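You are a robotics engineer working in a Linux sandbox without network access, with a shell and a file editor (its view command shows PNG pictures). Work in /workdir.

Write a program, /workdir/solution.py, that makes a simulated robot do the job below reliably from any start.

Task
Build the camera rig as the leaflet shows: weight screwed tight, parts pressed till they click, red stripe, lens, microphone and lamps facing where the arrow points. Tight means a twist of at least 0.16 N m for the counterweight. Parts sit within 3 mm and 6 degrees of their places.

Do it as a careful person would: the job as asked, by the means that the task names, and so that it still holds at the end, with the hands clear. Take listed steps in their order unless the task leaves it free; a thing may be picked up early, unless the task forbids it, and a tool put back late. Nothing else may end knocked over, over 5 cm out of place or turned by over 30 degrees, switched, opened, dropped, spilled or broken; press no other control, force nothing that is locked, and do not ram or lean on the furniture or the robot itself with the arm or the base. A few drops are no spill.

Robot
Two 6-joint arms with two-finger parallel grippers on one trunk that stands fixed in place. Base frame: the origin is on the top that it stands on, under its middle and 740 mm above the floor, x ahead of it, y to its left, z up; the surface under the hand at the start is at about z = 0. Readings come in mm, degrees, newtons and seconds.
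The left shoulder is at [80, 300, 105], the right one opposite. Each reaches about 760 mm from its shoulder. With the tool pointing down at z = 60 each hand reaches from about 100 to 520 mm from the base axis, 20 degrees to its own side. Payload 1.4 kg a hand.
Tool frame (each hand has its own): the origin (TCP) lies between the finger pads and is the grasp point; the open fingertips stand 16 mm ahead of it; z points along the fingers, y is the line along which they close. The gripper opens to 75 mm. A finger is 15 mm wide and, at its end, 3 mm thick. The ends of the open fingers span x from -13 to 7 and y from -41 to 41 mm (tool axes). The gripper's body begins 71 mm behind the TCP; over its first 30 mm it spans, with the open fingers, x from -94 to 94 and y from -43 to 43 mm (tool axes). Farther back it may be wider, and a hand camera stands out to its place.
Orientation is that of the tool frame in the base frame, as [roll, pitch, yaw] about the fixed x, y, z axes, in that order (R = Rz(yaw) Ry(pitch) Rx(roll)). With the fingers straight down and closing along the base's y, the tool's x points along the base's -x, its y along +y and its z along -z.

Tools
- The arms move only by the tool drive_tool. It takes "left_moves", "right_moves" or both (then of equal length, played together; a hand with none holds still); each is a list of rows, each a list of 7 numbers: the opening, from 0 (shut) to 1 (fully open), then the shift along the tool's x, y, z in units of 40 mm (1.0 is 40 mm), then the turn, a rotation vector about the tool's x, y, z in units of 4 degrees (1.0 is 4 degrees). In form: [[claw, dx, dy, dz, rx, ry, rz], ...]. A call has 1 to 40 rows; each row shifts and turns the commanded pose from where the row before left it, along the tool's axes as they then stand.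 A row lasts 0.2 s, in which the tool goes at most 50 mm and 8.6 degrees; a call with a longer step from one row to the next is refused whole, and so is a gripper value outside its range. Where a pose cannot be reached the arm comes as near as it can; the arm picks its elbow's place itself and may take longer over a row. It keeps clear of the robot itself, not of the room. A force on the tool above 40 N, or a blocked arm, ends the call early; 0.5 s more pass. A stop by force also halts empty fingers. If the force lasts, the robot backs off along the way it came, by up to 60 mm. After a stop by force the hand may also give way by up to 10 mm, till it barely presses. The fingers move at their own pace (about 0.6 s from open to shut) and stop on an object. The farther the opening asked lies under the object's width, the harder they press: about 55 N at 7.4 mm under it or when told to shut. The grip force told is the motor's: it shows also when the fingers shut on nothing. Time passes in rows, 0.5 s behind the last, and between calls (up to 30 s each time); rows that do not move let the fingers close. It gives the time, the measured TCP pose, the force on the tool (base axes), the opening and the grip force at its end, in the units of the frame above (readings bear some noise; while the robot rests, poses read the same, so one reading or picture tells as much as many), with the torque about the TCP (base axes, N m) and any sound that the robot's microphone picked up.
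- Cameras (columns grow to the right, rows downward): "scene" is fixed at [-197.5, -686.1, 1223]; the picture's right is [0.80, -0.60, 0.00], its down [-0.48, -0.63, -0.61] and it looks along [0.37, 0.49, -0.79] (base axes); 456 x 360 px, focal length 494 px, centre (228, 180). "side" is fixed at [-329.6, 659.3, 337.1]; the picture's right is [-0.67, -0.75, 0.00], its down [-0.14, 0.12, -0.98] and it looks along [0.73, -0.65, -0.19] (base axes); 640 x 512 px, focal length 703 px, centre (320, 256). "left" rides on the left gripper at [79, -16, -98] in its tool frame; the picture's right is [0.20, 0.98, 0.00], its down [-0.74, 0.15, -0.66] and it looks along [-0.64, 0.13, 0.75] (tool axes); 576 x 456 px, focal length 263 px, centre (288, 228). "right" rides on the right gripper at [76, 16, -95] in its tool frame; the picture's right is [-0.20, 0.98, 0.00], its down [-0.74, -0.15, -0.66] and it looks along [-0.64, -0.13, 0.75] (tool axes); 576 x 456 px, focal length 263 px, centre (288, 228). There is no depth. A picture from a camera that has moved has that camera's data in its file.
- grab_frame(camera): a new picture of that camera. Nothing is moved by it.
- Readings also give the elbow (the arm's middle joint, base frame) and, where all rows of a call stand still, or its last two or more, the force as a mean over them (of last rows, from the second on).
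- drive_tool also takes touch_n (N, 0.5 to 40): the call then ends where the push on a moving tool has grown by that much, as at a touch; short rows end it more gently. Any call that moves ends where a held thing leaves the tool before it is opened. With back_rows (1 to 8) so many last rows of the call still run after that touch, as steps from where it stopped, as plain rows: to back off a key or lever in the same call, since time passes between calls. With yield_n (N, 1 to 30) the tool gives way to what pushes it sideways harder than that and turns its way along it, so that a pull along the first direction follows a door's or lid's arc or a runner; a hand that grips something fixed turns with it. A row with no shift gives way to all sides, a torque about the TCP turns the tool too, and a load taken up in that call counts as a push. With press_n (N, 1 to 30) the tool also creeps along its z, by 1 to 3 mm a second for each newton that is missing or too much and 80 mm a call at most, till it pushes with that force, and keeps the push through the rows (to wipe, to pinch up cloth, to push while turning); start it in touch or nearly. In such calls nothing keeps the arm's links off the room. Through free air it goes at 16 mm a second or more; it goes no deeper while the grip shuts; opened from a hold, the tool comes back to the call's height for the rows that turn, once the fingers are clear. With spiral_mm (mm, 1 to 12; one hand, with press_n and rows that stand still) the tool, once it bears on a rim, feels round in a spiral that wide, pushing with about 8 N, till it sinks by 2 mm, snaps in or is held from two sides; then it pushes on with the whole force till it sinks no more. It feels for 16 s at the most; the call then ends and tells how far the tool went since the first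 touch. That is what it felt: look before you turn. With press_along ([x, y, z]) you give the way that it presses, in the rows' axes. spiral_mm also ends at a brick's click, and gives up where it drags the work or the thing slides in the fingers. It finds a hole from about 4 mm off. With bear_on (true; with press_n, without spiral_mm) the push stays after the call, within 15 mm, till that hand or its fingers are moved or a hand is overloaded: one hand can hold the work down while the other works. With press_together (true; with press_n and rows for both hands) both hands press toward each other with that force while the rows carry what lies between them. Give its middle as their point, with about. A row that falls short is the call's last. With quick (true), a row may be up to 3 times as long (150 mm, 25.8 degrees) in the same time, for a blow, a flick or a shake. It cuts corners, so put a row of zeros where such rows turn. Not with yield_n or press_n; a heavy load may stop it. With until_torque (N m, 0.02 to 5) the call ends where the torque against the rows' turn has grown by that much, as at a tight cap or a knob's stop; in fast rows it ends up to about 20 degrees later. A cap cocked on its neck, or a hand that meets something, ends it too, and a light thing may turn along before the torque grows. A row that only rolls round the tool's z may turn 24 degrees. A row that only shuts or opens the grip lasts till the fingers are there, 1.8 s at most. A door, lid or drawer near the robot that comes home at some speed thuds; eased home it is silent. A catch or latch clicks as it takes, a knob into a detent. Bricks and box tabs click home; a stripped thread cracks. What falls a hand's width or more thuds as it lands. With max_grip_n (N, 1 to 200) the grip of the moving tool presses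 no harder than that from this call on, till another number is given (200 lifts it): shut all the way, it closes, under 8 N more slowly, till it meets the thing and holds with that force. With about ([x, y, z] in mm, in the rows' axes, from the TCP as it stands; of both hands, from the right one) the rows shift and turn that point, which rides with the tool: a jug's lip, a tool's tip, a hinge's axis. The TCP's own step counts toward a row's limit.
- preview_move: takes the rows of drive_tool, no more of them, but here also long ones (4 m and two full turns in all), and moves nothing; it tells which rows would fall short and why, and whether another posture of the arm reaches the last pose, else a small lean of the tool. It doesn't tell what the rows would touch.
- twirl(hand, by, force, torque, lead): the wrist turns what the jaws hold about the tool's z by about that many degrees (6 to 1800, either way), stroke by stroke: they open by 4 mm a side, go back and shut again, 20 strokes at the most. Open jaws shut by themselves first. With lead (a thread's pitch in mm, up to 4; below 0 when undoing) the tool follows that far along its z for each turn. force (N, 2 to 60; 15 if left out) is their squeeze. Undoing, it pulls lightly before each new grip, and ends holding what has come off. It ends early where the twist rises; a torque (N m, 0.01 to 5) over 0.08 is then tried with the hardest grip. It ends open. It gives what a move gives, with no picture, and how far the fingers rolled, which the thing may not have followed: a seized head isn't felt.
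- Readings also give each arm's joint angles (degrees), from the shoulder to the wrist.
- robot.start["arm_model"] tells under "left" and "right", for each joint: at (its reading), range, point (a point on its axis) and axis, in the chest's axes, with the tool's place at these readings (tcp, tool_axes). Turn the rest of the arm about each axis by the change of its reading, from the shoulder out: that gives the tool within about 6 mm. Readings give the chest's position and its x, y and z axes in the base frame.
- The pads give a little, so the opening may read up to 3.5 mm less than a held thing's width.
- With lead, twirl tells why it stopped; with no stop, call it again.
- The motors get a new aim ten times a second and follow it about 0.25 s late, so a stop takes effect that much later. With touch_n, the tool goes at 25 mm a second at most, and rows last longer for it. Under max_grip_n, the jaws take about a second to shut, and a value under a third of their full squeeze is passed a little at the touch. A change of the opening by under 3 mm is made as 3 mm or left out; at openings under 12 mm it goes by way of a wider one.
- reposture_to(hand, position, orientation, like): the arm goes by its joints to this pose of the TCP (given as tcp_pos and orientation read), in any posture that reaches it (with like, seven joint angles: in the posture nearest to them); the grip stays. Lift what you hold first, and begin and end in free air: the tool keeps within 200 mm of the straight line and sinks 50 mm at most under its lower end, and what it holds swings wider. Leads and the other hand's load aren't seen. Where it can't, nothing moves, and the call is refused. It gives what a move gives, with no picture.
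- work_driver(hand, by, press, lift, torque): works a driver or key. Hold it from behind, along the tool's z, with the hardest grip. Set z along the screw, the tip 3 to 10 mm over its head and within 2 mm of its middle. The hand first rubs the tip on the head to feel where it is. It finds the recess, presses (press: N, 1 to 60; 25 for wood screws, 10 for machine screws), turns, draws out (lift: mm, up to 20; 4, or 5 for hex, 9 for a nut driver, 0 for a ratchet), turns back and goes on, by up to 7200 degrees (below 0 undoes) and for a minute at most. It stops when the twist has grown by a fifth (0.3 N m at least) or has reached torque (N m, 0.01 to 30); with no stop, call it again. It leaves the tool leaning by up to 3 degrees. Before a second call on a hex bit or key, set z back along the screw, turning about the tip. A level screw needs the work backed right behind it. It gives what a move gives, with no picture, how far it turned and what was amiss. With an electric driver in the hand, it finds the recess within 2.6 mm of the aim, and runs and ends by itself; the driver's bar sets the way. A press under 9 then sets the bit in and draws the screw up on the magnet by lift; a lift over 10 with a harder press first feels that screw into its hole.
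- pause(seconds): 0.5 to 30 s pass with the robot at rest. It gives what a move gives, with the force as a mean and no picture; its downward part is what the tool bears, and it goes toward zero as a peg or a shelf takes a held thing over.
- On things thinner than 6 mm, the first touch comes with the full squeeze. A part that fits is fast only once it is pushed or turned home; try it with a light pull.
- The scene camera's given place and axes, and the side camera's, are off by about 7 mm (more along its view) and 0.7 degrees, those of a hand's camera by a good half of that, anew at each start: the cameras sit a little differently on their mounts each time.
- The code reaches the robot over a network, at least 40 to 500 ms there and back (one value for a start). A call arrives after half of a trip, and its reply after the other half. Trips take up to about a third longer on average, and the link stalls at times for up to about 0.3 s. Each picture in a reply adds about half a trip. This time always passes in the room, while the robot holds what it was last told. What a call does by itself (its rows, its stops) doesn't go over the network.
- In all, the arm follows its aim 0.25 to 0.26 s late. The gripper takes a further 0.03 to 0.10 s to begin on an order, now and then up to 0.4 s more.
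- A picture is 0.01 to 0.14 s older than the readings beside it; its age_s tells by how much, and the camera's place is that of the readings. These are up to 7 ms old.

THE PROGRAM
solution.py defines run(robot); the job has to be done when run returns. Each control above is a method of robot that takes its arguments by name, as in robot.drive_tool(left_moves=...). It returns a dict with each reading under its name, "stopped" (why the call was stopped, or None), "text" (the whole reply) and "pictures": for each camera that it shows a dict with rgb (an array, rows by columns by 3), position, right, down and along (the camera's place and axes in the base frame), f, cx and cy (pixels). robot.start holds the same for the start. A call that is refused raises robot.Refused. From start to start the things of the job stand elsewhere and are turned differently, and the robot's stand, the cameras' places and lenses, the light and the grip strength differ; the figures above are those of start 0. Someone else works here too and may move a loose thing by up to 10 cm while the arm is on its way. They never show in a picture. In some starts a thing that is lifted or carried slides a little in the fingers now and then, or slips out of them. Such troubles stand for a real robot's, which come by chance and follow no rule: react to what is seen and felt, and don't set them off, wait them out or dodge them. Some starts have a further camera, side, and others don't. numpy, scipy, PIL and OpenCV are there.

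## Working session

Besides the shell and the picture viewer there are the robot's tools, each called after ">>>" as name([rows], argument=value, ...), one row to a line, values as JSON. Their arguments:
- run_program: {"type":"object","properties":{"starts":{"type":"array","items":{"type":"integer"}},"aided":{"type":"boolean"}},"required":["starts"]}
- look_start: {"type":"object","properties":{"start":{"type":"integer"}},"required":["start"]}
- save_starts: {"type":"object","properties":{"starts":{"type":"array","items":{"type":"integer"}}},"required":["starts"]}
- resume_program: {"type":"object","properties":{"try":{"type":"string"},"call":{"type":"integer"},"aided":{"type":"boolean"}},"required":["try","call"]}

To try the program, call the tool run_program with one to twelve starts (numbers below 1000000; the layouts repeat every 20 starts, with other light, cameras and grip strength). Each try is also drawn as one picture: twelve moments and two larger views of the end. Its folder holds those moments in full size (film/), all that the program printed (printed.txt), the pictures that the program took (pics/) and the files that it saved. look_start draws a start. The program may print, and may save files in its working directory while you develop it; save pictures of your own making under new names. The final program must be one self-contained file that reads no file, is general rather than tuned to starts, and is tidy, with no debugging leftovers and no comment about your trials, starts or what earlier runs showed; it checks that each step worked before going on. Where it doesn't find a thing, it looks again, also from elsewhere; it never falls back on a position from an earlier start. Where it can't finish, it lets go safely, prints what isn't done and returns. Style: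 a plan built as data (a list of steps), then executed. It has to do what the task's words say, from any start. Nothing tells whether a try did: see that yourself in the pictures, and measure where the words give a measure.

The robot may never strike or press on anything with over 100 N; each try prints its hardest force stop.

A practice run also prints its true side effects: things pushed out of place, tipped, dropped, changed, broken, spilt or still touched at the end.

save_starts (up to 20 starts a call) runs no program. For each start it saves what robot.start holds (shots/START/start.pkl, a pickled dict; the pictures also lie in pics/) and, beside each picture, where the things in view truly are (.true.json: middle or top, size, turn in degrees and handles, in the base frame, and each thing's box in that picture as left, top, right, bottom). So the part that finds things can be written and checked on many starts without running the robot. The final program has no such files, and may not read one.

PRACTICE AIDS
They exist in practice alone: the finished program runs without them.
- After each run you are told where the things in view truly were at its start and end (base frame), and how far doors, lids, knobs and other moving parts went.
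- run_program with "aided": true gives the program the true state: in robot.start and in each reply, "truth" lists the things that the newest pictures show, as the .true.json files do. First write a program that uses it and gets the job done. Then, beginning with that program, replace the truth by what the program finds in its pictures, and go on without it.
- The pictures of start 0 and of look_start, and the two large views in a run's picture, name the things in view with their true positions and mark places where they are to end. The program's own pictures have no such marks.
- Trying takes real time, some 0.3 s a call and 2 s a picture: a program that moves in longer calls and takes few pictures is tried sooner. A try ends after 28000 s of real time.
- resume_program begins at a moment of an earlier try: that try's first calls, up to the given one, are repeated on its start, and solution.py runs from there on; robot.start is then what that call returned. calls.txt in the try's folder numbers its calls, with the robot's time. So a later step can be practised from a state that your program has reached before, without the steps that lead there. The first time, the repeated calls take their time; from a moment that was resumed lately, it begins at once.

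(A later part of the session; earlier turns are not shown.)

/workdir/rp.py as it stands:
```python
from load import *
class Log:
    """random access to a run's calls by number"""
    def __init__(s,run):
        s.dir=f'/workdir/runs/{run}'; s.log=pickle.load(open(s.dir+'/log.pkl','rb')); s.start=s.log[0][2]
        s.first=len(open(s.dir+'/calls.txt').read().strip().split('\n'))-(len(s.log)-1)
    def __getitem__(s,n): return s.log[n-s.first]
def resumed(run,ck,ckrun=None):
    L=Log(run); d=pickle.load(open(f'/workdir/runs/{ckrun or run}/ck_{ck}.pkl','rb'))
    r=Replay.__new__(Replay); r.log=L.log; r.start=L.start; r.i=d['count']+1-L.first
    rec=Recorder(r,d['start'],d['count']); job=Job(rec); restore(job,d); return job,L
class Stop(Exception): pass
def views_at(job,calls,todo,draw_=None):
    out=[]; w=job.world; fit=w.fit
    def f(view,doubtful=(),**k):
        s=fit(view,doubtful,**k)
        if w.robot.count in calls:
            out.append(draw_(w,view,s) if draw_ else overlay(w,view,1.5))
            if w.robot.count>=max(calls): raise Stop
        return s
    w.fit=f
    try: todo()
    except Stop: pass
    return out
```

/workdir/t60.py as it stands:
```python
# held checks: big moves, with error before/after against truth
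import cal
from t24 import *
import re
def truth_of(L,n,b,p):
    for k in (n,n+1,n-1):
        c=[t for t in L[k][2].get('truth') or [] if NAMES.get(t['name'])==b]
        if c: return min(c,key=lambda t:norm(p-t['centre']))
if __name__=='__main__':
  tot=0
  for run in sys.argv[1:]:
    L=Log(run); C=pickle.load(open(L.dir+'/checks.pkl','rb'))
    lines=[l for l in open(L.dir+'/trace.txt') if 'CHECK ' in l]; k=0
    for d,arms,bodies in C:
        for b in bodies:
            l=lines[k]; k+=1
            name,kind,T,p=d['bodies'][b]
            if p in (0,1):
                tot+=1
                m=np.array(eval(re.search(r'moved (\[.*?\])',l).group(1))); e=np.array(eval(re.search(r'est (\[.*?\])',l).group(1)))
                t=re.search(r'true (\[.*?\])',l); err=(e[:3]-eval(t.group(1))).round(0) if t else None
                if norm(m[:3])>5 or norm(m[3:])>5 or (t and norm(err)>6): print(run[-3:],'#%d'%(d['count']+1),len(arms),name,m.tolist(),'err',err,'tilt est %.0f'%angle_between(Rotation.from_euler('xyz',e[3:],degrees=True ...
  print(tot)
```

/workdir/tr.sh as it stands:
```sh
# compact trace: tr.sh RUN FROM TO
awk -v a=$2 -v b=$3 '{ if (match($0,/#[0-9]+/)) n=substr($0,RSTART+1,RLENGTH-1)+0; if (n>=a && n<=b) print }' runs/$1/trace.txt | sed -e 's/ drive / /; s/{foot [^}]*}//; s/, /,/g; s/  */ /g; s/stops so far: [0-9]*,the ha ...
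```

```bash
cd /workdir; for s in 166 162; do echo == $s; a=$(grep -n "STEP press cross" runs/021_start$s/trace.txt | head -1 | sed 's/.*#//'); b=$(grep -n "STEP press camera" runs/021_start$s/trace.txt | head -1| sed 's/.*#//'); bash tr.sh 021_start$s $((b-24)) $b 200; done
```

```text
== 166
 #334 l 18 [304.6,71.8,185.2] F [4.6,-2.8,0.8] o 29.4  {rail 307 71 173 y-90 t1} 
 #335 r 34 [165.1,16.4,210.0] F [-0.9,2.4,1.5] o 0.0  {rail 307 71 174 y-90 t1} 
 #336 look l foot:47/1.00 boar:165/1.00 stan:9/0.92 lamp:33/0.78 lamp:17/0.70 weig:23/1.00
 #337 look r foot:142/1.00 boar:147/1.00 stan:78/0.64 filt:42/0.94 filt:47/0.91 colu:117/0.96 lamp:42/0.99 lamp:114/0.99 weig:22/0.52
 #337 look l foot:47/1.00 boar:164/1.00 stan:9/0.92 rail:84/0.93 lamp:33/0.80 lamp:17/0.71 weig:22/1.00 | drail [-0.5,-0.0,0.2,0.1,0.1,0.1]
 #337 look r foot:142/1.00 boar:147/1.00 stan:78/0.65 filt:42/0.94 filt:47/0.91 colu:117/0.98 rail:303/0.93 lamp:42/1.00 lamp:114/0.99 weig:22/0.48 | drail [0.2,-0.5,-0.2,-1.3,-0.2,-0.2]
 CHECK foot moved [0.1,-3.0,-0.3,-0.2,0.2,-0.2] est [320.7,68.9,26.8,-0.1,0.1,-90.0] true [320.0,71.0,28.0] y -90.0 t 0
 CHECK rail moved [-0.3,-0.5,-0.0,-1.2,-0.0,-0.1] est [306.7,69.9,174.0,-1.1,0.7,-90.1] true [307.0,71.0,174.0] y -90.0 t 1
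 #338 l 5 [302.7,72.0,165.6] F [3.7,-2.3,-0.7] o 29.4  {rail 305 71 154 y-89 t2} 
 #339 look l foot:83/1.00 boar:163/1.00 stan:8/0.96 lamp:32/0.80 lamp:24/0.86 weig:25/0.99
 #340 look r foot:143/1.00 boar:147/0.99 stan:80/0.66 filt:42/0.94 filt:47/0.91 colu:101/0.96 lamp:42/0.99 lamp:114/0.99 weig:23/0.47
 #340 look l foot:83/1.00 boar:163/1.00 stan:8/0.96 rail:80/0.92 lamp:32/0.80 lamp:24/0.86 weig:25/1.00 | drail [-0.1,0.0,0.1,0.1,0.0,0.0]
 #340 look r foot:143/1.00 boar:147/0.99 stan:81/0.66 filt:42/0.94 filt:47/0.91 colu:101/0.96 rail:311/0.91 lamp:42/0.99 lamp:114/0.99 weig:23/0.46 | drail [0.3,-0.1,-0.1,-0.1,-0.0,-0.0]
 CHECK rail moved [0.2,-0.1,-0.0,0.0,-0.0,0.0] est [305.2,69.8,153.9,0.2,0.2,-88.7] true [305.0,71.0,154.0] y -89.0 t 2
 #341 l 1 [303.6,71.6,165.0] F [-0.1,0.6,-0.8] o 29.4  {rail 306 70 153 y-88 t2} 
 #342 l 1 [303.0,70.7,163.7] F [5.7,-1.6,1.0] o 29.4  {rail 306 70 152 y-87 t2} 
 #343 l 6 [302.2,70.5,161.2] F [-2.6,2.0,10.4] o 29.4  {rail 305 70 150 y-87 t3} 
 #344 l 1 [302.2,70.7,161.5] F [-3.6,3.5,3.9] o 29.4  {rail 305 70 150 y-87 t2} 
 #345 l 6 {'press_n': 8,'spiral_mm': 7} [302.0,71.3,153.5] F [-1.31,3.07,7.79] o 29.4 M [0.3,0.25,-0.06] went: [0.2,0.5,-8.0] |  | STOP 6: it sank and bears again,or is held from two sides {rail 305 7
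 #346 look l foot:95/1.00 boar:159/1.00 stan:9/0.89 lamp:32/0.81 lamp:25/0.96 weig:42/0.72
 #347 look r foot:143/1.00 boar:147/1.00 stan:82/0.66 filt:42/0.94 filt:47/0.91 colu:82/0.99 lamp:42/0.99 lamp:114/0.99 weig:24/0.45
 #347 look l foot:96/1.00 boar:159/1.00 stan:10/0.89 rail:76/0.97 lamp:32/0.82 lamp:25/0.96 weig:38/0.77 | drail [-0.9,0.2,0.5,0.6,0.8,-0.0]
 #347 look r foot:143/1.00 boar:147/1.00 stan:83/0.67 filt:42/0.94 filt:47/0.91 colu:82/0.99 rail:299/0.92 lamp:42/0.99 lamp:114/0.99 weig:24/0.46 | drail [1.6,0.1,-0.6,-0.6,-0.3,-0.0]
 CHECK rail moved [0.6,0.2,-0.1,-0.0,0.5,-0.0] est [305.2,68.4,142.4,-1.6,0.0,-87.0] true [305.0,71.0,142.0] y -87.0 t 0
 ENTERED [0.3,-0.6,1.8,-1.6,-0.2,0.3] of 10.0
 #348 l 2 [301.8,71.3,152.9] F [2.7,0.7,10.9] o 29.4  {rail 305 70 142 y-87 t0} 
 #349 l 2 [301.8,71.0,151.9] F [-3.1,4.6,13.4] o 29.4  {rail 305 70 142 y-87 t0} 
 #350 l 2 [301.7,71.1,151.4] F [-0.1,5.6,19.0] o 29.4  {rail 305 70 142 y-87 t0} 
 #351 l 2 [302.2,71.1,149.9] F [-2.1,7.6,16.9] o 29.4  {rail 305 70 142 y-87 t0} 
 #352 l 2 [302.3,71.3,147.5] F [-0.8,4.3,21.7] o 29.4 heard: snap |  {rail 305 70 141 y-87 t0} 
 #353 l 4 [301.5,70.7,151.6] F [1.8,2.9,11.8] o 29.4  {rail 305 70 141 y-87 t0} 
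 #354 l 1 [302.3,71.2,152.5] F [0.22,0.14,-0.09] o 42.6  {rail 305 70 141 y-87 t0} 
 #355 l 3 [300.8,79.7,164.0] F [-2.8,-0.1,-3.7] o 42.6  {rail 305 70 141 y-87 t0} 
 #356 l 4 [300.3,100.5,198.3] F [0.0,-0.7,-2.3] o 42.6  {rail 305 70 141 y-87 t0} 
 #357 look l foot:99/1.00 boar:162/1.00 stan:9/0.84 rail:81/0.95 lamp:29/0.80 lamp:84/0.86 weig:88/0.47
 #358 look r foot:143/1.00 boar:147/1.00 stan:83/0.67 filt:42/0.94 filt:47/0.89 colu:82/1.00 rail:247/0.97 lamp:42/0.99 lamp:114/0.99 weig:24/0.44
 #358 look l foot:99/1.00 boar:162/1.00 stan:9/0.84 rail:82/0.96 lamp:29/0.80 lamp:83/0.86 weig:88/0.48
 #358 look r foot:141/1.00 boar:147/1.00 stan:83/0.67 filt:42/0.94 filt:47/0.89 colu:82/1.00 rail:248/0.97 lamp:42/0.99 lamp:114/0.99 weig:24/0.44
 CHECK foot moved [0.1,0.1,-0.0,-0.0,0.0,0.0] est [320.7,68.5,26.8,-0.0,0.3,-89.9] true [320.0,70.0,28.0] y -90.0 t 0
CHECKPOINT #358
STEP press camera #358
 LEG take camera left grip 0 tilt 45 cost 2.2 last #358
== 162
 #184 r 1 {'max_grip_n': 200} [470.8,-54.1,33.6] F [1.66,0.35,1.08] o 29.5 M [-0.02,0.0,-0.03] {rail 469 -53 24 y-89 t0} 
 #185 r 4 [470.9,-54.8,54.9] F [-1.2,0.3,-3.2] o 29.5 {rail 468 -53 45 y-89 t1} 
 #186 look r foot:80/0.39 boar:114/0.99 came:110/0.81 micr:12/0.97 weig:94/0.69
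 #186 look r foot:80/0.39 boar:114/0.99 rail:93/0.97 came:110/0.81 micr:12/1.00 weig:94/0.69 | drail [-0.1,-0.2,0.1,-0.3,-0.2,-0.0]
 CHECK rail moved [-0.1,-0.2,0.1,-0.3,-0.2,-0.0] est [469.1,-53.3,45.2,-1.5,-0.5,-89.3] true [468.0,-53.0,45.0] y -89.0 t 1
 LEG line_up rail right grip 0 tilt 30 cost 3.2 last #186
 #187 r 13 [309.9,-58.7,185.0] F [-3.3,-3.8,-5.3] o 29.5 {rail 307 -56 175 y-89 t1} 
 #188 l 30 [187.2,40.6,206.2] F [0.5,-0.8,1.0] o 0.0 {rail 307 -56 175 y-89 t1} 
 #189 look r foot:87/1.00 boar:137/0.99 came:85/0.90 micr:29/0.95 weig:24/1.00
 #190 look l foot:76/1.00 boar:31/1.00 colu:112/0.71 lamp:8/1.00 lamp:100/0.99 micr:82/0.85 weig:41/0.52
 #190 look r foot:87/1.00 boar:137/0.99 rail:84/0.94 came:85/0.89 micr:29/0.95 weig:24/1.00 | drail [0.0,-0.0,0.1,-0.1,-0.1,-0.0]
 #190 look l foot:76/1.00 boar:31/1.00 colu:114/0.73 rail:313/0.89 lamp:8/1.00 lamp:100/0.99 micr:82/0.85 weig:41/0.51 | drail [-1.0,-0.3,-0.4,-1.1,0.1,0.1]
 CHECK foot moved [0.0,0.1,0.0,0.0,-0.0,0.0] est [322.5,-54.4,26.8,0.1,0.2,-89.2] true [322.0,-54.0,28.0] y -89.0 t 0
 CHECK rail moved [-1.0,-0.4,-0.3,-1.2,0.1,0.0] est [307.3,-56.3,175.1,-0.8,-0.3,-89.1] true [307.0,-56.0,175.0] y -89.0 t 1
 #191 r 6 [307.4,-57.2,163.6] F [2.3,1.6,-0.7] o 29.5 {rail 305 -55 153 y-90 t2} 
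 #192 r 1 [309.0,-56.6,165.4] F [-4.5,-3.1,-5.5] o 29.5 {rail 306 -54 155 y-90 t2} 
 #193 look r foot:109/1.00 boar:140/0.99 came:78/0.90 micr:18/1.00 weig:31/0.85
 #194 look l foot:76/1.00 boar:31/1.00 colu:104/0.64 lamp:9/1.00 lamp:71/0.98 micr:82/0.86 weig:41/0.55
 #194 look r foot:108/1.00 boar:140/0.99 rail:94/0.84 came:77/0.91 micr:18/1.00 weig:31/0.85 | drail [0.0,0.0,0.0,0.1,-0.0,-0.0]
 #194 look l foot:76/1.00 boar:31/1.00 colu:105/0.65 rail:322/0.91 lamp:9/1.00 lamp:71/0.98 micr:82/0.86 weig:41/0.53 | drail [-0.3,-0.0,-0.1,-0.1,0.0,-0.0]
 CHECK rail moved [-0.4,0.0,0.0,-0.0,0.0,-0.0] est [306.2,-53.9,155.4,-0.2,0.0,-90.1] true [306.0,-54.0,155.0] y -90.0 t 2
 #195 r 1 [310.3,-57.2,161.2] F [2.3,1.9,-0.2] o 29.5 {rail 307 -54 151 y-90 t2} 
 #196 r 6 [308.7,-56.6,155.9] F [5.3,1.5,6.2] o 29.5 {rail 306 -54 146 y-91 t2} 
 ENTERED [-0.8,-1.4,5.5,-0.1,0.6,-0.2] of 10.0
 #197 r 2 [308.6,-56.4,153.8] F [4.3,-0.4,6.0] o 29.5 {rail 306 -54 144 y-91 t1} 
 #198 r 2 [308.8,-56.2,152.1] F [1.1,-1.5,6.2] o 29.5 {rail 306 -54 143 y-91 t1} 
 #199 r 2 [308.8,-56.3,151.0] F [2.5,-0.7,10.9] o 29.5 {rail 307 -54 142 y-91 t0} 
 #200 r 2 [308.9,-56.2,150.6] F [0.9,-4.5,14.0] o 29.5 {rail 307 -54 142 y-91 t0} 
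 #201 r 2 [308.9,-56.5,150.1] F [1.2,-3.6,19.1] o 29.5 {rail 307 -54 142 y-91 t0} 
 #202 r 2 [308.9,-56.9,148.6] F [-0.2,-4.6,18.8] o 29.5 heard: snap {rail 307 -54 141 y-91 t0} 
 #203 r 4 [309.1,-56.2,150.9] F [3.2,2.7,4.6] o 29.5 {rail 307 -54 141 y-91 t0} 
 #204 r 1 [309.7,-56.4,151.0] F [0.5,0.02,0.17] o 43.5 {rail 307 -54 141 y-91 t0} 
 #205 r 3 [310.1,-64.7,166.2] F [-3.0,-1.1,-3.8] o 43.5 {rail 307 -54 141 y-91 t0} 
 #206 r 4 [307.6,-84.4,199.3] F [0.1,0.0,-2.8] o 43.5 {rail 307 -54 141 y-91 t0} 
 #207 look r foot:124/1.00 boar:152/0.99 colu:14/0.04 rail:63/0.98 came:68/0.92 micr:12/1.00 weig:76/0.63
 #208 look l foot:76/1.00 boar:31/1.00 colu:83/0.71 rail:303/0.94 lamp:9/1.00 lamp:50/0.98 micr:82/0.87 weig:41/0.56
 #208 look r foot:124/1.00 boar:152/0.99 colu:14/0.04 rail:63/0.99 came:68/0.92 micr:12/1.00 weig:73/0.62
 #208 look l foot:76/1.00 boar:31/1.00 colu:83/0.69 rail:303/0.94 lamp:9/1.00 lamp:50/0.98 micr:82/0.87 weig:41/0.56
 CHECK foot moved [0.3,0.1,0.0,-0.0,-0.0,0.0] est [322.6,-54.7,26.8,0.0,0.1,-89.2] true [322.0,-54.0,28.0] y -89.0 t 0
CHECKPOINT #208
STEP press camera #208
 LEG take camera left grip 1 tilt 30 cost 2.9 last #208
```

```bash
cd /workdir && cat t77.py; python t77.py 021 2>&1 | cut -c1-220 | tail -12; cat src/c_parts.py | sed -n 1,149p
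```

```text
# final tilt of pressed parts, with how they were entered
import re,glob,sys
for f in sorted(sum([glob.glob(f'runs/{p}*/trace.txt') for p in sys.argv[1:]],[])):
    L=open(f).read().split('\n'); out=[]; step=None
    for l in L:
        if l.startswith('STEP'): step=l.split()[1:3]; spiral=False; grip=''; ent=''
        if l.startswith(' LEG line_up'): grip=l.split()[5]; spiral=False
        if 'spiral_mm' in l: spiral=True
        if 'ENTERED' in l: ent=eval(l[l.index('['):l.index(']')+1])
        if 'heard: snap' in l:
            m=re.search(r'\{(\w+) \S+ \S+ \S+ y(\S+) t(\d+)\}',l)
            if m and (int(m[3])>=2 or spiral): out.append('%s%s g%s t%s %s'%(m[1],'*'*spiral,grip,m[3],ent[:2] if ent else ''))
    print(f[5:17],'; '.join(out))
021_start152 
021_start158 came* g0 t2 [0.5, 0.3]; lamp* g3 t1 [0.9, 0.1]; lamp* g0 t1 [-0.9, -0.8]
021_start162 micr* g0 t1 ; lamp* g3 t1 [-0.6, 0.3]
021_start163 lamp* g3 t1 [0.5, 0.2]
021_start165 came* g0 t0 [0.5, 0.7]; lamp* g3 t1 
021_start166 rail* g0 t0 [0.3, -0.6]; came* g0 t0 [0.3, -1.3]
021_start168 came* g0 t0 [0.7, 0.4]; lamp* g0 t2 [0.3, -0.3]; lamp g3 t3 [-0.8, 0.0]
021_start169 lamp* g0 t2 
021_start171 lamp* g3 t1 


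# ---------------------------------------------------------------- the things on the table

BOARD_TOP = 10.0
SLOTS = ((0, -25, 4), (0, 25, 4))


class Grip:
    """A way to pinch a part: the pads' middle, the axis they close along and the width there.

    shallow lists how far the pads may stay back. step is the angle between the tilts that are tried.
    dip is for a part that lies flat: how far the fingertips go on down, to rest on the table beside it."""

    def __init__(self, point, axis, width, cost=0.0, shallow=(0, 4, 8), step=15, dip=0):
        self.point, self.axis, self.width = np.array(point, float), axis, width
        self.cost, self.shallow, self.step, self.dip = cost, shallow, step, dip

    def opening(self, room):
        """How far to open the fingers, given the room that the narrowest opening would leave outside them."""
        return min(self.width + np.clip(room + 4, 8, 24), FULL_OPENING)

    def poses(self):
        """Tool poses in the part's frame, all round the closing axis, each with its cost."""
        for tilt, flip, back in itertools.product(np.arange(-180, 180, self.step), (1, -1), self.shallow):
            z, y = rot(self.axis, tilt) @ -EZ, flip * self.axis
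            yield (pose(self.point - back * z, np.c_[cross(y, z), y, z]),
                   self.cost + 0.08 * back + 0.5 * (min(abs(tilt), 90) / 60) ** 2)


class Part:
    """A kind of thing, in its own frame: x is its width, -y its front, z = 0 its underside."""

    def __init__(self, solids, grips=(), turns=1, crown=None, guards=None):
        """turns is its symmetry about z, and crown the place on its top where it may be pressed.

        guards stand for a roughly known thing when keeping clear of it."""
        self.shape, self.crown = Shape(solids), crown
        self.symmetries = np.array([pose(R=rot(EZ, 360 * k / turns)) for k in range(turns)])
        self.exact = guards is None
        self.boxes = guards or [(pose(), s.corners.min(0), s.corners.max(0), s.rounding) for s in solids]
        self.skin = Skin(self.shape)
        points = np.r_[self.skin.points, self.shape.rims[::8], self.shape.corners[::1 + len(self.shape.corners) // 60]]
        self.balls = np.pad(np.maximum(points, (-np.inf, -np.inf, 0)), ((0, 0), (0, 1)))
        grasps = [(grip, T, cost) for grip in grips for T, cost in grip.poses() if self.admits(grip, T, -T[:3, 2])]
        self.rises = np.array([self.admits(grip, T, EZ) for grip, T, _ in grasps])
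        self.grips = [grip for grip, _, _ in grasps]
        self.grasps = np.array([T for _, T, _ in grasps])
        self.costs = np.array([cost for _, _, cost in grasps])

    def admits(self, grip, T, way):
        """Whether the hand can come to this grasp from a direction and shut without meeting the part elsewhere."""
        for opening, back in ((grip.width + 5, 0), *((grip.opening(room), back) for room in (0, 20) for back in (15, 35))):
            balls = carried(shifted(T, back * way), hand_balls(opening))
            if (self.shape.clearance(balls[:, :3]) - balls[:, 3]).min() < 1.5:
                return False
        return True

    def stray(self, A, B):
        """How far any point of the part lies apart at two poses, leaving its symmetry aside."""
        points = carried(B @ self.symmetries, self.balls)[..., :3]
        return np.linalg.norm(points - apply(A, self.balls[:, :3]), axis=2).max(1).min()

    def settled(self, T):
        """The pose in which the part comes to rest when it is let go at T, a little askew."""
        points, up = apply(T, self.balls[:, :3]), max(np.r_[T[:3, :3].T, -T[:3, :3].T], key=lambda axis: axis[2])
        return turned(T, turn_between(up, EZ), points[points[:, 2].argmin()])

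    def with_grasp(self, hold, grip):
        """This part with one more grasp, listed last."""
        part = copy.copy(self)
        part.grips, part.grasps = self.grips + [grip], np.r_[self.grasps, [hold]]
        part.rises, part.costs = np.r_[self.rises, self.admits(grip, hold, EZ)], np.r_[self.costs, 0]
        return part

    def room_beside(self, hold, grip):
        """For each grasp, the gap between that hand and another one that has the part at a pose."""
        other, room = carried(hold, hand_balls(grip.opening(6))), np.full(len(self.grasps), -1.0)
        for own in dict.fromkeys(self.grips):
            index = np.flatnonzero([own is each for each in self.grips] & (self.grasps[:, :3, 2] @ hold[:3, 2] < 0.3))
            room[index] = apart(carried(self.grasps[index], hand_balls(own.opening(6))), other)
        return np.minimum(room, 15)


def tub(length, height, cloth):
    """A tub with a heap of cloth in it, which has a colour but no edges to go by."""
    bends = [(np.sign(np.cos(t)), np.sign(np.sin(t)), t) for t in np.radians(np.arange(12) * 30 + 15)]
    rings = [[(sx * (length / 2 - 20) + r * np.cos(t), sy * 63 + r * np.sin(t), z) for sx, sy, t in bends]
             for r, z in ((16, 0), (20.7, height))]
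    heap = box(120, 100, (height - 2, height + 1), cloth)
    heap.edges = heap.edges[:0]
    guards = [(pose(), (-x, -y, 0), (x, y, z), 4) for x, y, z in
              ((length / 2 - 1, 70, height), (length / 2 - 13, 82, height), (length / 2 - 45, 60, 2 * height - 22))]
    return Part([Solid(rings, 'plastic'), heap], turns=2, guards=guards)


def leaflet():
    face = Solid([[(x, 0, 0), (x, 150, 265), (x, 153, 263), (x, 4, 0)] for x in (-210, 210)], 'print')
    return Part([face], guards=[(pose(R=rot(EX, -29.5)), (-210, 0, 0), (210, 60, 305), 8)])


def make_parts():
    arrow = [[(0, -76.6, z), (16.3, -55.5, z), (-16.3, -55.5, z)] for z in (16.8, 17.2)]
    channels = [box(sorted((side * x0, side * x1)), (-12.3, y), (40.3, 87.8), 'black')
                for side in (-1, 1) for x0, x1, y in ((31.8, 35, -3.8), (27, 31.8, -9.5))]
    stand = [box(80, 84, (0, 4), 'brown'), box(80, (-42, -27.3), (4, 16), 'brown'),
             box(80, (27.3, 42), (4, 16), 'brown'), box(80, 45.4, (4, 16), 'brown')]
    return {
        'board': Part([box(799, 299, (0, BOARD_TOP), 'white', 2)], turns=2),
        'foot': Part([box(149.6, 179.6, (-1, 17), 'black', 3.6), *peg(0, -15, (17, 35.3), 14, 14),
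                      lathe([(17, 4.3), (30, 4.3), (31, 3.3)], 'steel', (0, 62), sides=12), Solid(arrow, 'red')]),
        'weight': Part([lathe([(0, 23), (1, 24), (30, 24), (32, 22)], 'steel'),
                        lathe([(8.2, 24.2), (24, 24.2)], 'black')],
                       [Grip((0, 0, 20), EY, 48, shallow=(0, 6))], turns=24),
        'column': Part([box(25.3, 25.3, (0, 99.4), 'blue', 1), *peg(0, 0, (99.4, 109.7), 16, 16)],
                       [Grip((0, 0, 78), EY, 26, shallow=(0, 7))], turns=4, crown=(0, 0, 109.7)),
        'rail': Part([box(280, 30, (-0.3, 16.1), 'black', 2.4), *peg(0, 0, (16.1, 24.5), 21.5, 15.8),
                      *peg(115, 0, (16.1, 27.8), 12, 12), *peg(-115, 0, (16.1, 27.8), 12, 12),
                      box(278.6, (-15.2, -14.8), (5.8, 10.2), 'red')],
                     [Grip((0, 0, 17), EY, 30, shallow=(1.5, 4, 7))], crown=(0, 0, 24.5)),
        'camera': Part([box(100, (-20.3, 19.5), (0, 65.4), 'black', 4.5), *peg(0, -0.4, (65.4, 73.5), 12, 12),
                        lathe([(65.4, 7.8), (70.2, 7.8)], 'mirror', (35.4, 1.6), sides=16),
                        lathe([(70.2, 7.8), (71.2, 6.8)], 'steel', (35.4, 1.6), sides=16),
                        lathe([(65.4, 3.9), (68.4, 3.9)], 'red', (-36, -4.5), sides=12),
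                        lathe([(-20.3, 24.7), (-58, 24.7)], 'black', (8.2, 34.4), 'y'),
                        lathe([(-54, 25), (-51.4, 25)], 'red', (8.2, 34.4), 'y')],
                       [Grip((-33, 0, 50), EY, 40, shallow=(0, 8)), Grip((8.2, -38, 38), EX, 50, 0.5, shallow=(0,))],
                       crown=(0, -0.4, 73.5)),
        'microphone': Part([box(21.4, 29, (0, 19), 'red', 1),
                            lathe([(-44.3, 10.7), (-37.4, 14.8), (-3.3, 14.8)], 'foam', (0, 29.8), 'y', 16),
                            lathe([(-3.3, 10.4), (31.4, 10.4)], 'black', (0, 29.8), 'y', 16)],
                           [Grip((0, -12, 30), EX, 30, shallow=(0, 6)), Grip((0, 10, 26), EX, 21, shallow=(0, 6))],
                           crown=(0, 6, 40.2)),
        'lamp': Part([box(27.5, 27.5, (0, 40.3), 'black', 1.5), box(69.8, (-3.8, 11.9), (40.3, 96), 'black', 1.8),
                      box(58.6, (-4.2, -3.8), (44.3, 91.8), 'panel'), *channels,
                      box(70, (-12.3, -3.8), (40.3, 43.8), 'black')],
                     [Grip((0, 4, 84), EY, 16, shallow=(0, 6)), Grip((0, 0, 20), EX, 27.5, 0.3, shallow=(0, 6)),
                      Grip((0, 0, 20), EY, 27.5, 0.3, shallow=(0, 6)), Grip((0, 2, 72), EX, 70, 1.5, shallow=(0, 8))],
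                     crown=(0, 4, 96)),
        'filter': Part([box(62, 4, (0, 54.4), 'orange'), box(23.4, 4, (54.4, 69.8), 'orange')],
                       [Grip((0, 0, 67), EY, 4, shallow=(0, 4), step=7.5), Grip((0, 0, 68), EX, 23.4, shallow=(4, 8), step=7.5),
                        Grip((24, 0, 40), EY, 4, shallow=(0,), step=7.5), Grip((0, 0, 6), EY, 4, shallow=(0,)),
                        Grip((0, 0, 42), EX, 62, 0.5, shallow=(4,), step=7.5),
                        Grip((0, 0, 30), EX, 62, 8, shallow=(15.5, 16.5), dip=4),
                        Grip((0, 0, 63), EX, 23.4, 9, shallow=(15.5, 16.5), dip=4)], turns=2),
        'stand': Part(stand, turns=2),
        'leaflet': leaflet(),
        'laundry tub': tub(280, 70, 'orange'), 'towel tub': tub(220, 60, 'blue'), 'napkin tub': tub(280, 60, 'cloth'),
    }
```

```bash
cd /workdir && for s in 165 166 169 163 158; do echo == $s; grep -n "SETBACK\|RECOVER\|STEP mount\|STOP.*force" runs/021_start$s/trace.txt | cut -c1-170; done; bash tr.sh 021_start166 40 52 210
```

```text
== 165
26:STEP mount counterweight #40
292:SETBACK #233 Setback('the camera is not where it was')
293:RECOVER #233 ['camera']
== 166
26:STEP mount counterweight #40
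32:SETBACK #42 Setback('the weight is not where it was')
33:RECOVER #42 ['weight']
79:STEP mount counterweight #85
112:  #104 drive l 2  [385.4, 63.5, 68.3] F [1.3, -1.3, 5.0] o 47.3 M [0.08, 0.12, -0.01] stops so far: 1, the hardest at 40 N | STOP 2 (left hand): the force on the tool
173:SETBACK #139 Miss('the weight did not go over its stud')
189:RECOVER #148 []
231:STEP mount counterweight #187
== 169
26:STEP mount counterweight #40
76:SETBACK #68 Setback('the weight is not where it was')
77:RECOVER #68 ['weight']
== 163
26:STEP mount counterweight #40
466:SETBACK #349 Setback('the fingers shut to 0.0 mm on the lamp')
467:RECOVER #349 ['lamp']
== 158
26:STEP mount counterweight #40
321:SETBACK #247 Setback('the camera did not click')
322:RECOVER #247 ['camera']
 #40 r 10 [230.9,-501.3,231.0] F [0.4,-0.5,1.8] o 0.0 
WORLD foot[320,69,27,0,0,-90] boar[355,69,5,0,0,90] stan[301,-223,18,0,0,90] filt[326,-223,49,0,0,90] filt[276,-223,49,0,0,90] leaf[617,306,133,0,0,-89] laun[652,-71,36,0,0,-90] towe[436,635,31,0,0,90] napk[440
CHECKPOINT #40
STEP mount counterweight #40
 LEG take weight left grip 0 tilt 15 cost 2.5 last #40
 #41 l 29 [182.9,-92.1,84.2] F [-0.5,0.2,0.0] o 59.7 M [0.0,0.02,0.0] {weig 193 -94 23 y-29 t19} 
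 #42 look l foot:108/0.97 boar:178/0.34 stan:100/0.67 filt:26/0.95 filt:54/0.87 colu:34/1.00 lamp:77/0.94 micr:74/0.90 weig:69/0.56
 #42 look l foot:108/0.97 boar:178/0.34 stan:100/0.67 filt:25/0.95 filt:54/0.87 colu:34/1.00 lamp:77/0.94 micr:75/0.92 weig:71/0.58
 CHECK weight moved [-1.4,0.2,-0.9,2.6,-0.5,-0.2] est [193.1,-98.8,21.2,-14.2,-8.9,52.6] true [193.0,-94.0,23.0] y -29.0 t 19
SETBACK #42 Setback('the weight is not where it was')
RECOVER #42 ['weight']
 #43 l 7 [183.7,-91.0,166.8] F [-2.8,4.0,-2.9] o 59.7 M [-0.03,-0.05,-0.03] {weig 193 -94 23 y-29 t19} 
 #44 l 18 [326.7,292.9,210.2] F [2.9,0.6,1.5] o 0.0 M [0.04,0.06,0.04] {weig 193 -94 23 y-29 t19} 
 #45 look l foot:94/0.91 boar:214/1.00 rail:321/0.99 came:67/1.00 micr:90/0.97
 #46 l 17 [204.2,-57.1,261.8] F [-0.2,0.6,0.8] o 0.0 M [0.05,-0.04,0.01] {weig 193 -94 23 y-29 t19} 
 #47 look l foot:101/1.00 boar:177/1.00 stan:83/0.81 filt:17/0.77 filt:30/0.81 rail:196/1.00
 #48 l 25 [352.9,-66.3,324.9] F [2.6,-2.3,2.1] o 0.0 M [-0.02,0.02,0.02] {weig 193 -94 23 y-29 t19} 
 #49 look l boar:118/1.00 stan:85/0.86 filt:30/0.88 filt:29/0.73 lamp:115/0.96
 #50 l 9 [240.2,56.3,272.3] F [0.6,-1.4,2.6] o 0.0 M [-0.02,0.04,-0.01] {weig 193 -94 23 y-29 t19} 
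 #51 look l foot:182/1.00 boar:167/1.00 stan:69/0.95 filt:29/0.90 filt:33/0.92 colu:37/0.71 lamp:145/0.99
 #52 l 6 [225.2,52.2,254.9] F [-0.4,-1.9,3.1] o 0.0 M [0.03,0.03,0.04] {weig 193 -94 23 y-29 t19} 
```

```bash
cd /workdir && bash tr.sh 021_start166 85 148 250 | cut -c1-250 | grep -v "^ #[0-9]* look" | head -80; cat t24.py
```

```text
 #85 r 21 [240.4,-510.5,239.3] F [0.5,0.8,-0.6] o 0.0 M [-0.02,0.0,0.03] {weig 193 -94 23 y-29 t19} 
WORLD foot[320,69,27,0,0,-90] boar[355,69,5,0,0,90] stan[301,-223,18,0,0,90] filt[326,-223,49,0,0,90] filt[276,-222,49,0,0,90] leaf[617,306,133,0,0,-89] laun[652,-71,36,0,0,-90] towe[436,635,31,0,0,90] napk[440,-501,31,0,0,90] colu[269,209,65,0,0,-90
CHECKPOINT #85
STEP mount counterweight #85
 LEG take weight left grip 0 tilt 15 cost 2.5 last #85
 #86 l 31 [184.1,-90.4,88.5] F [0.2,0.0,-0.6] o 58.1 M [-0.03,-0.05,0.05] {weig 193 -94 23 y-29 t19} 
 CHECK weight moved [-0.2,-0.7,-0.8,-2.4,1.1,0.4] est [193.2,-97.2,22.8,-8.5,16.9,157.1] true [193.0,-94.0,23.0] y -29.0 t 19
 #88 l 2 [179.3,-88.8,85.0] F [-1.0,6.8,-1.9] o 58.1 M [-0.02,0.08,-0.07] {weig 193 -94 23 y-29 t19} 
 #89 l 5 [183.2,-93.0,51.4] F [-0.8,0.5,0.9] o 58.1 M [0.04,0.0,0.0] {weig 193 -94 23 y-29 t19} 
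 #90 l 1 [183.2,-94.6,49.8] F [-1.3,3.4,-0.5] o 58.1 M [0.01,0.0,-0.02] {weig 193 -94 23 y-29 t19} 
 #91 l 5 [186.4,-97.6,32.6] F [-0.5,-3.8,0.6] o 58.1 M [0.07,0.01,0.05] {weig 193 -94 23 y-29 t19} 
 #92 l 1 {'max_grip_n': 200} [185.8,-97.4,30.8] F [0.0,-0.41,0.23] o 47.5 M [-0.07,-0.07,0.0] {weig 193 -94 23 y-28 t18} 
 #93 l 4 [183.6,-95.8,50.7] F [0.4,-0.7,-4.9] o 47.3 M [-0.03,-0.01,-0.03] {weig 190 -95 31 y-29 t16} 
 CHECK weight moved [0.0,-0.0,-0.0,-0.0,-0.0,-0.0] est [190.0,-95.9,42.0,-9.0,15.5,156.9] true [190.0,-95.0,31.0] y -29.0 t 16
 LEG line_up weight left grip 0 tilt 15 cost 2.5 last #94
 #95 l 22 [380.6,66.9,92.4] F [-5.2,4.5,-6.5] o 47.3 M [-0.06,0.03,-0.04] {weig 386 68 76 y84 t3} 
 #96 r 25 [310.8,-19.7,129.1] F [-3.7,-1.0,-1.3] o 0.0 M [0.08,-0.07,-0.04] {weig 386 68 76 y84 t3} 
 CHECK foot moved [0.1,-0.1,0.0,0.0,-0.0,-0.0] est [320.3,68.7,27.0,0.0,-0.2,-89.9] true [320.0,70.0,28.0] y -90.0 t 0
 CHECK weight moved [-0.0,-0.0,-0.0,-0.0,-0.0,-0.0] est [382.7,68.1,87.1,0.5,-0.2,-89.8] true [386.0,68.0,76.0] y 84.0 t 3
 #99 l 7 [379.8,68.5,72.6] F [1.5,-1.9,11.0] o 47.3 M [0.16,0.13,0.03] {weig 385 69 57 y84 t3} 
 #100 l 2 [380.7,68.6,71.2] F [-4.4,2.5,17.2] o 47.3 M [0.2,0.18,0.03] {weig 386 69 57 y84 t1} 
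 #101 l 2 [380.3,66.2,69.7] F [-3.1,2.8,23.4] o 47.3 M [0.11,0.25,-0.02] {weig 386 68 57 y84 t2} 
 CHECK weight moved [0.0,-0.0,-0.0,0.0,-0.0,-0.0] est [383.1,68.4,67.6,0.8,-0.1,-89.8] true [387.0,68.0,57.0] y 84.0 t 3
 #104 l 2 [385.4,63.5,68.3] F [1.3,-1.3,5.0] o 47.3 M [0.08,0.12,-0.01]  | STOP 2: the force on the tool passed its limit at 40 N (the readings are from after the stop) {weig 390 66 54 y82 t20} 
 #105 l 3 [384.3,63.2,67.1] F [1.9,-0.7,15.3] o 47.5 M [0.15,0.15,-0.03]  {weig 390 66 54 y82 t19} 
 #106 l 2 [383.9,63.0,66.3] F [0.6,0.1,18.6] o 47.5 M [0.16,0.09,-0.02]  {weig 390 66 54 y82 t20} 
 CHECK weight moved [-0.0,-0.0,-0.0,-0.0,-0.0,0.0] est [387.6,65.2,63.7,1.5,-0.8,-90.0] true [390.0,66.0,54.0] y 82.0 t 20
 #109 l 2 [383.3,64.7,65.5] F [-1.0,-0.1,20.3] o 47.5 M [0.17,0.02,0.04]  {weig 390 66 54 y82 t20} 
 #110 l 2 [381.9,65.3,64.6] F [2.0,-0.1,20.0] o 47.3 M [0.13,0.0,-0.03]  {weig 390 66 54 y82 t20} 
 #111 l 1 [380.6,65.2,63.8] F [3.2,0.9,21.0] o 47.3 M [0.07,0.0,-0.05]  {weig 390 66 54 y83 t20} 
 CHECK weight moved [-0.0,-0.0,-0.0,-0.0,-0.0,0.0] est [387.8,65.3,63.5,1.4,-0.9,-89.9] true [390.0,66.0,54.0] y 83.0 t 20
 LEG line_up weight left grip 0 tilt 15 cost 0.9 last #113
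 #114 r 25 [237.0,-512.4,241.2] F [-1.1,0.3,-2.6] o 0.0 M [-0.04,-0.03,-0.04]  {weig 390 66 54 y83 t20} 
 #115 l 3 [375.2,70.8,75.3] F [5.9,-2.6,0.2] o 47.3 M [-0.03,-0.09,0.04]  {weig 381 72 61 y82 t23} 
 #116 r 25 [308.7,-16.5,128.9] F [1.6,0.5,1.2] o 0.0 M [-0.01,0.01,0.06]  {weig 380 72 61 y82 t23} 
 CHECK foot moved [0.0,-0.0,-0.0,0.0,-0.0,-0.0] est [320.2,68.6,27.0,0.1,-0.2,-89.9] true [320.0,71.0,28.0] y -90.0 t 0
 CHECK weight moved [-0.4,-0.7,-0.4,-0.2,0.2,0.0] est [378.0,71.7,69.7,-2.2,1.0,-89.8] true [380.0,72.0,61.0] y 82.0 t 23
 #119 l 3 [373.8,70.2,73.5] F [1.9,-0.2,13.2] o 47.3 M [-0.05,-0.08,0.01]  {weig 379 72 61 y83 t21} 
 #120 l 3 [378.8,66.8,70.2] F [-0.4,0.5,17.4] o 47.3 M [0.02,-0.03,0.0]  {weig 384 69 58 y83 t20} 
 #121 l 1 [379.9,66.9,62.7] F [-0.6,0.7,9.3] o 47.5 M [-0.07,-0.2,0.09]  {weig 386 68 50 y83 t19} 
 CHECK weight moved [-0.0,-0.0,-0.2,-0.1,0.0,-0.0] est [383.6,68.6,57.6,0.4,-0.5,-89.8] true [386.0,68.0,50.0] y 83.0 t 19
 #124 l 1 [379.9,67.7,63.5] F [-2.3,1.5,4.0] o 47.3 M [0.0,-0.18,0.0]  {weig 386 68 50 y83 t19} 
 #125 l 1 [379.2,67.1,63.8] F [3.1,-1.3,4.1] o 47.3 M [-0.06,-0.12,0.01]  {weig 386 68 50 y83 t20} 
 CHECK weight moved [0.0,0.0,-0.0,-0.1,0.0,0.0] est [383.1,68.7,58.4,-0.1,-0.2,-89.7] true [386.0,68.0,50.0] y 83.0 t 20
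 #128 l 1 [379.0,66.8,64.1] F [0.6,0.2,-0.5] o 47.3 M [-0.09,-0.19,0.04]  {weig 386 68 50 y83 t20} 
 #129 l 1 [379.0,66.5,64.1] F [4.8,-3.0,3.9] o 47.3 M [-0.07,-0.1,0.03]  {weig 386 68 50 y83 t19} 
 #130 l 1 [378.8,66.7,64.1] F [-0.8,0.0,-0.9] o 47.3 M [-0.1,-0.15,0.05]  {weig 386 68 50 y83 t19} 
 #131 l 1 [378.8,66.9,64.1] F [5.2,-2.8,3.0] o 47.3 M [0.01,-0.09,-0.02]  {weig 386 68 50 y83 t19} 
 #132 l 6 [378.3,67.2,62.4] F [1.8,-1.1,13.0] o 47.3 M [0.05,-0.09,0.02]  {weig 385 69 50 y83 t18} 
 #133 l 1 [378.2,67.0,62.7] F [1.7,-1.1,9.4] o 47.3 M [-0.06,-0.12,0.01]  {weig 385 69 50 y83 t18} 
 #134 l 6 {'press_n': 8,'spiral_mm': 7} [378.2,65.2,64.8] F [-0.74,0.67,6.47] o 47.5 M [0.11,-0.15,0.04] went: [-1.6,-0.4,1.3] |  {weig 383 69 51 y84 t9} 
 #135 l 1 [377.9,65.1,65.4] F [-3.7,3.1,-4.2] o 47.5 M [0.03,-0.08,0.02]  {weig 383 69 52 y84 t9} 
 CHECK weight moved [0.0,0.0,-0.0,0.0,-0.0,0.0] est [380.8,68.2,59.5,-2.1,3.1,-89.8] true [383.0,69.0,52.0] y 84.0 t 9
 ENTERED [-0.2,-1.9,10.6,-2.2,3.3,0.1] of 8.0
 #138 l 4 [375.5,63.6,89.4] F [-3.6,2.3,-5.7] o 47.5 M [0.0,-0.05,0.01]  {weig 380 66 75 y84 t10} 
 CHECK weight moved [0.2,-0.2,-6.1,-7.0,3.8,-0.2] est [378.8,64.9,76.8,-10.7,6.1,-90.7] true [380.0,66.0,75.0] y 84.0 t 10
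SETBACK #139 Miss('the weight did not go over its stud')
 LEG put_away weight #139
 LEG put_down weight left grip 0 tilt 23 cost 1.1 #139
 #140 r 25 [237.9,-510.7,238.1] F [-0.6,0.7,-3.4] o 0.0 M [-0.07,-0.03,-0.01]  {weig 380 66 75 y84 t10} 
 #141 l 12 [369.6,182.6,61.4] F [0.1,0.5,-2.7] o 47.5 M [-0.02,0.02,0.01]  {weig 373 186 48 y130 t1} 
 CHECK weight moved [0.8,-2.3,0.6,-4.3,-1.4,0.0] est [372.5,184.0,50.0,-2.9,-1.2,91.2] true [373.0,186.0,48.0] y 130.0 t 1
 #143 l 5 [377.0,183.7,42.2] F [-3.4,0.7,-4.8] o 47.5 M [0.01,0.0,-0.02]  {weig 380 187 29 y131 t2} 
 #144 l 4 [377.3,184.1,38.9] F [0.6,-1.4,8.7] o 47.5 M [0.08,-0.14,0.0]  {weig 381 187 27 y131 t1} 
 #145 l 1 [380.0,183.2,38.6] F [0.32,-0.68,3.26] o 61.6 M [0.02,0.06,0.02]  {weig 381 187 26 y131 t0} 
 #146 l 4 [372.2,182.3,56.4] F [4.4,-2.2,1.0] o 61.6 M [0.03,0.05,-0.03]  {weig 381 187 26 y131 t0} 
 #147 l 4 [359.3,178.7,89.7] F [0.2,0.0,-0.4] o 61.6 M [0.01,-0.02,0.0]  {weig 381 187 26 y131 t0} 
 CHECK weight moved [-0.1,-2.4,0.3,0.3,0.4,-7.7] est [380.5,185.2,26.3,0.3,0.4,84.0] true [381.0,187.0,26.0] y 131.0 t 0
RECOVER #148 []
from rp import *
def at_check(run,n,P=None):
    """job restored just before the check that takes picture n"""
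    L=Log(run); C=pickle.load(open(L.dir+'/checks.pkl','rb'))
    d,arms,bodies=[c for c in C if c[0]['count']<n][-1]
    st=L.start if L.first==0 else pickle.load(open(sorted(glob.glob(L.dir+'/ck_*.pkl'))[0],'rb'))['start']
    r=Replay.__new__(Replay); r.log=L.log; r.start=st; r.i=d['count']+1-L.first
    job=Job(Recorder(r,st,d['count'])); restore(job,d); w=job.world
    return job,[w.arms[a] for a in arms],[w.bodies[b] for b in bodies]
if __name__=='__main__':
    ims=[]
    for n in map(int,sys.argv[2:]):
        job,arms,bodies=at_check(sys.argv[1],n); w=job.world
        vs=[job.eyes.view(a) for a in arms]; v=vs[min(len(vs)-1,n-(w.robot.count-len(vs))-1)]
        ims.append(overlay(w,v,1.5))
    tile(ims,W=1730)
```

```bash
cd /workdir && cat t63.py; bash tr.sh 021_start166 93 103 250 | grep look; python t24.py 021_start166 94 97 98 103
```

```text
# details of near() at given checks: RUN:CALL ...
import cal
from t24 import *
from t60 import truth_of
ims=[]
for x in sys.argv[1:]:
    s,n=x.split(':'); run=glob.glob(f'runs/*_start{s}')[-1][5:]; n=int(n)
    job,arms,bodies=at_check(run,n); w=job.world; b=[b for b in bodies if b.held][0]; L=Log(run)
    V=[job.eyes.view(a,[b]) for a in arms]; F=Finder(w,V,b); T=b.place(); cov=freedom(T,b.parent.place(),SLID)
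    t=truth_of(L,n,b.name,b.middle()); tf=next((t for j in range(n,0,-1) for t in [truth_of(L,j,'foot',job.foot.middle())] if t),None)
    def err(T): return '%.0f/%.0f'%(norm(apply(T,b.shape.middle)-t['centre']-(job.foot.middle()-tf['centre'])*(1,1,0)),angle_between(T[:3,2],EZ)-t['tilt'])
    print(x,b.name,len(V),'before',err(T))
    G=[('stay',T,0.005),('T',T,0.1)]+[('c%.1f'%s,F.silhouettes.around(b.part,T,s*s*cov),0.1) for s in (0.4,1)]
    for nm,g,k in G:
        f=F.polish(g,k*cov); print('   %5s stray %.0f len %.0f share %.2f agree %.2f err %s'%(nm,b.part.stray(T,f[0]),f[1],f[2],F.agreement(f[0]),err(f[0])))
    ims+=[overlay(w,v,1) for v in V]
tile(ims[:6],W=1730)
 #94 look l boar:96/0.96 stan:68/0.69 filt:60/0.96
 #94 look l boar:94/0.95 stan:68/0.69 filt:60/0.97 weig:64/0.15 | dweig [0.0,-0.0,-0.0,-0.0,-0.0,-0.0]
 #97 look l foot:134/0.93 boar:119/1.00 rail:294/0.99 lamp:16/1.00 lamp:21/0.72
 #98 look r foot:161/0.98 boar:77/1.00 colu:97/0.98 rail:160/0.90 came:52/0.81 micr:41/0.90
 #98 look l foot:134/0.94 boar:120/1.00 rail:295/0.99 lamp:16/1.00 lamp:24/0.74 weig:51/0.12 | dweig [-0.0,-0.0,-0.0,-0.0,-0.0,-0.0]
 #98 look r foot:162/0.97 boar:75/1.00 colu:98/0.98 rail:162/0.91 came:53/0.81 micr:41/0.90 weig:10/0.41 | dweig [0.0,-0.0,0.0,-0.0,-0.0,-0.0]
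 #102 look l foot:122/0.09 boar:97/0.13 rail:256/0.03 lamp:13/0.34
 #102 look l foot:125/0.92 boar:101/1.00 rail:258/0.98 lamp:15/1.00
 #103 look r foot:158/0.88 boar:76/1.00 colu:98/0.98 rail:138/0.84 came:53/0.81 micr:41/0.90
 #103 look l foot:125/0.92 boar:101/1.00 rail:260/0.98 lamp:15/1.00 weig:57/0.19 | dweig [0.0,0.0,0.0,0.0,-0.0,-0.0]
 #103 look r foot:158/0.88 boar:76/1.00 colu:98/0.98 rail:137/0.85 came:53/0.82 micr:41/0.90 weig:13/0.20 | dweig [-0.0,-0.0,-0.0,-0.0,-0.0,0.0]
```

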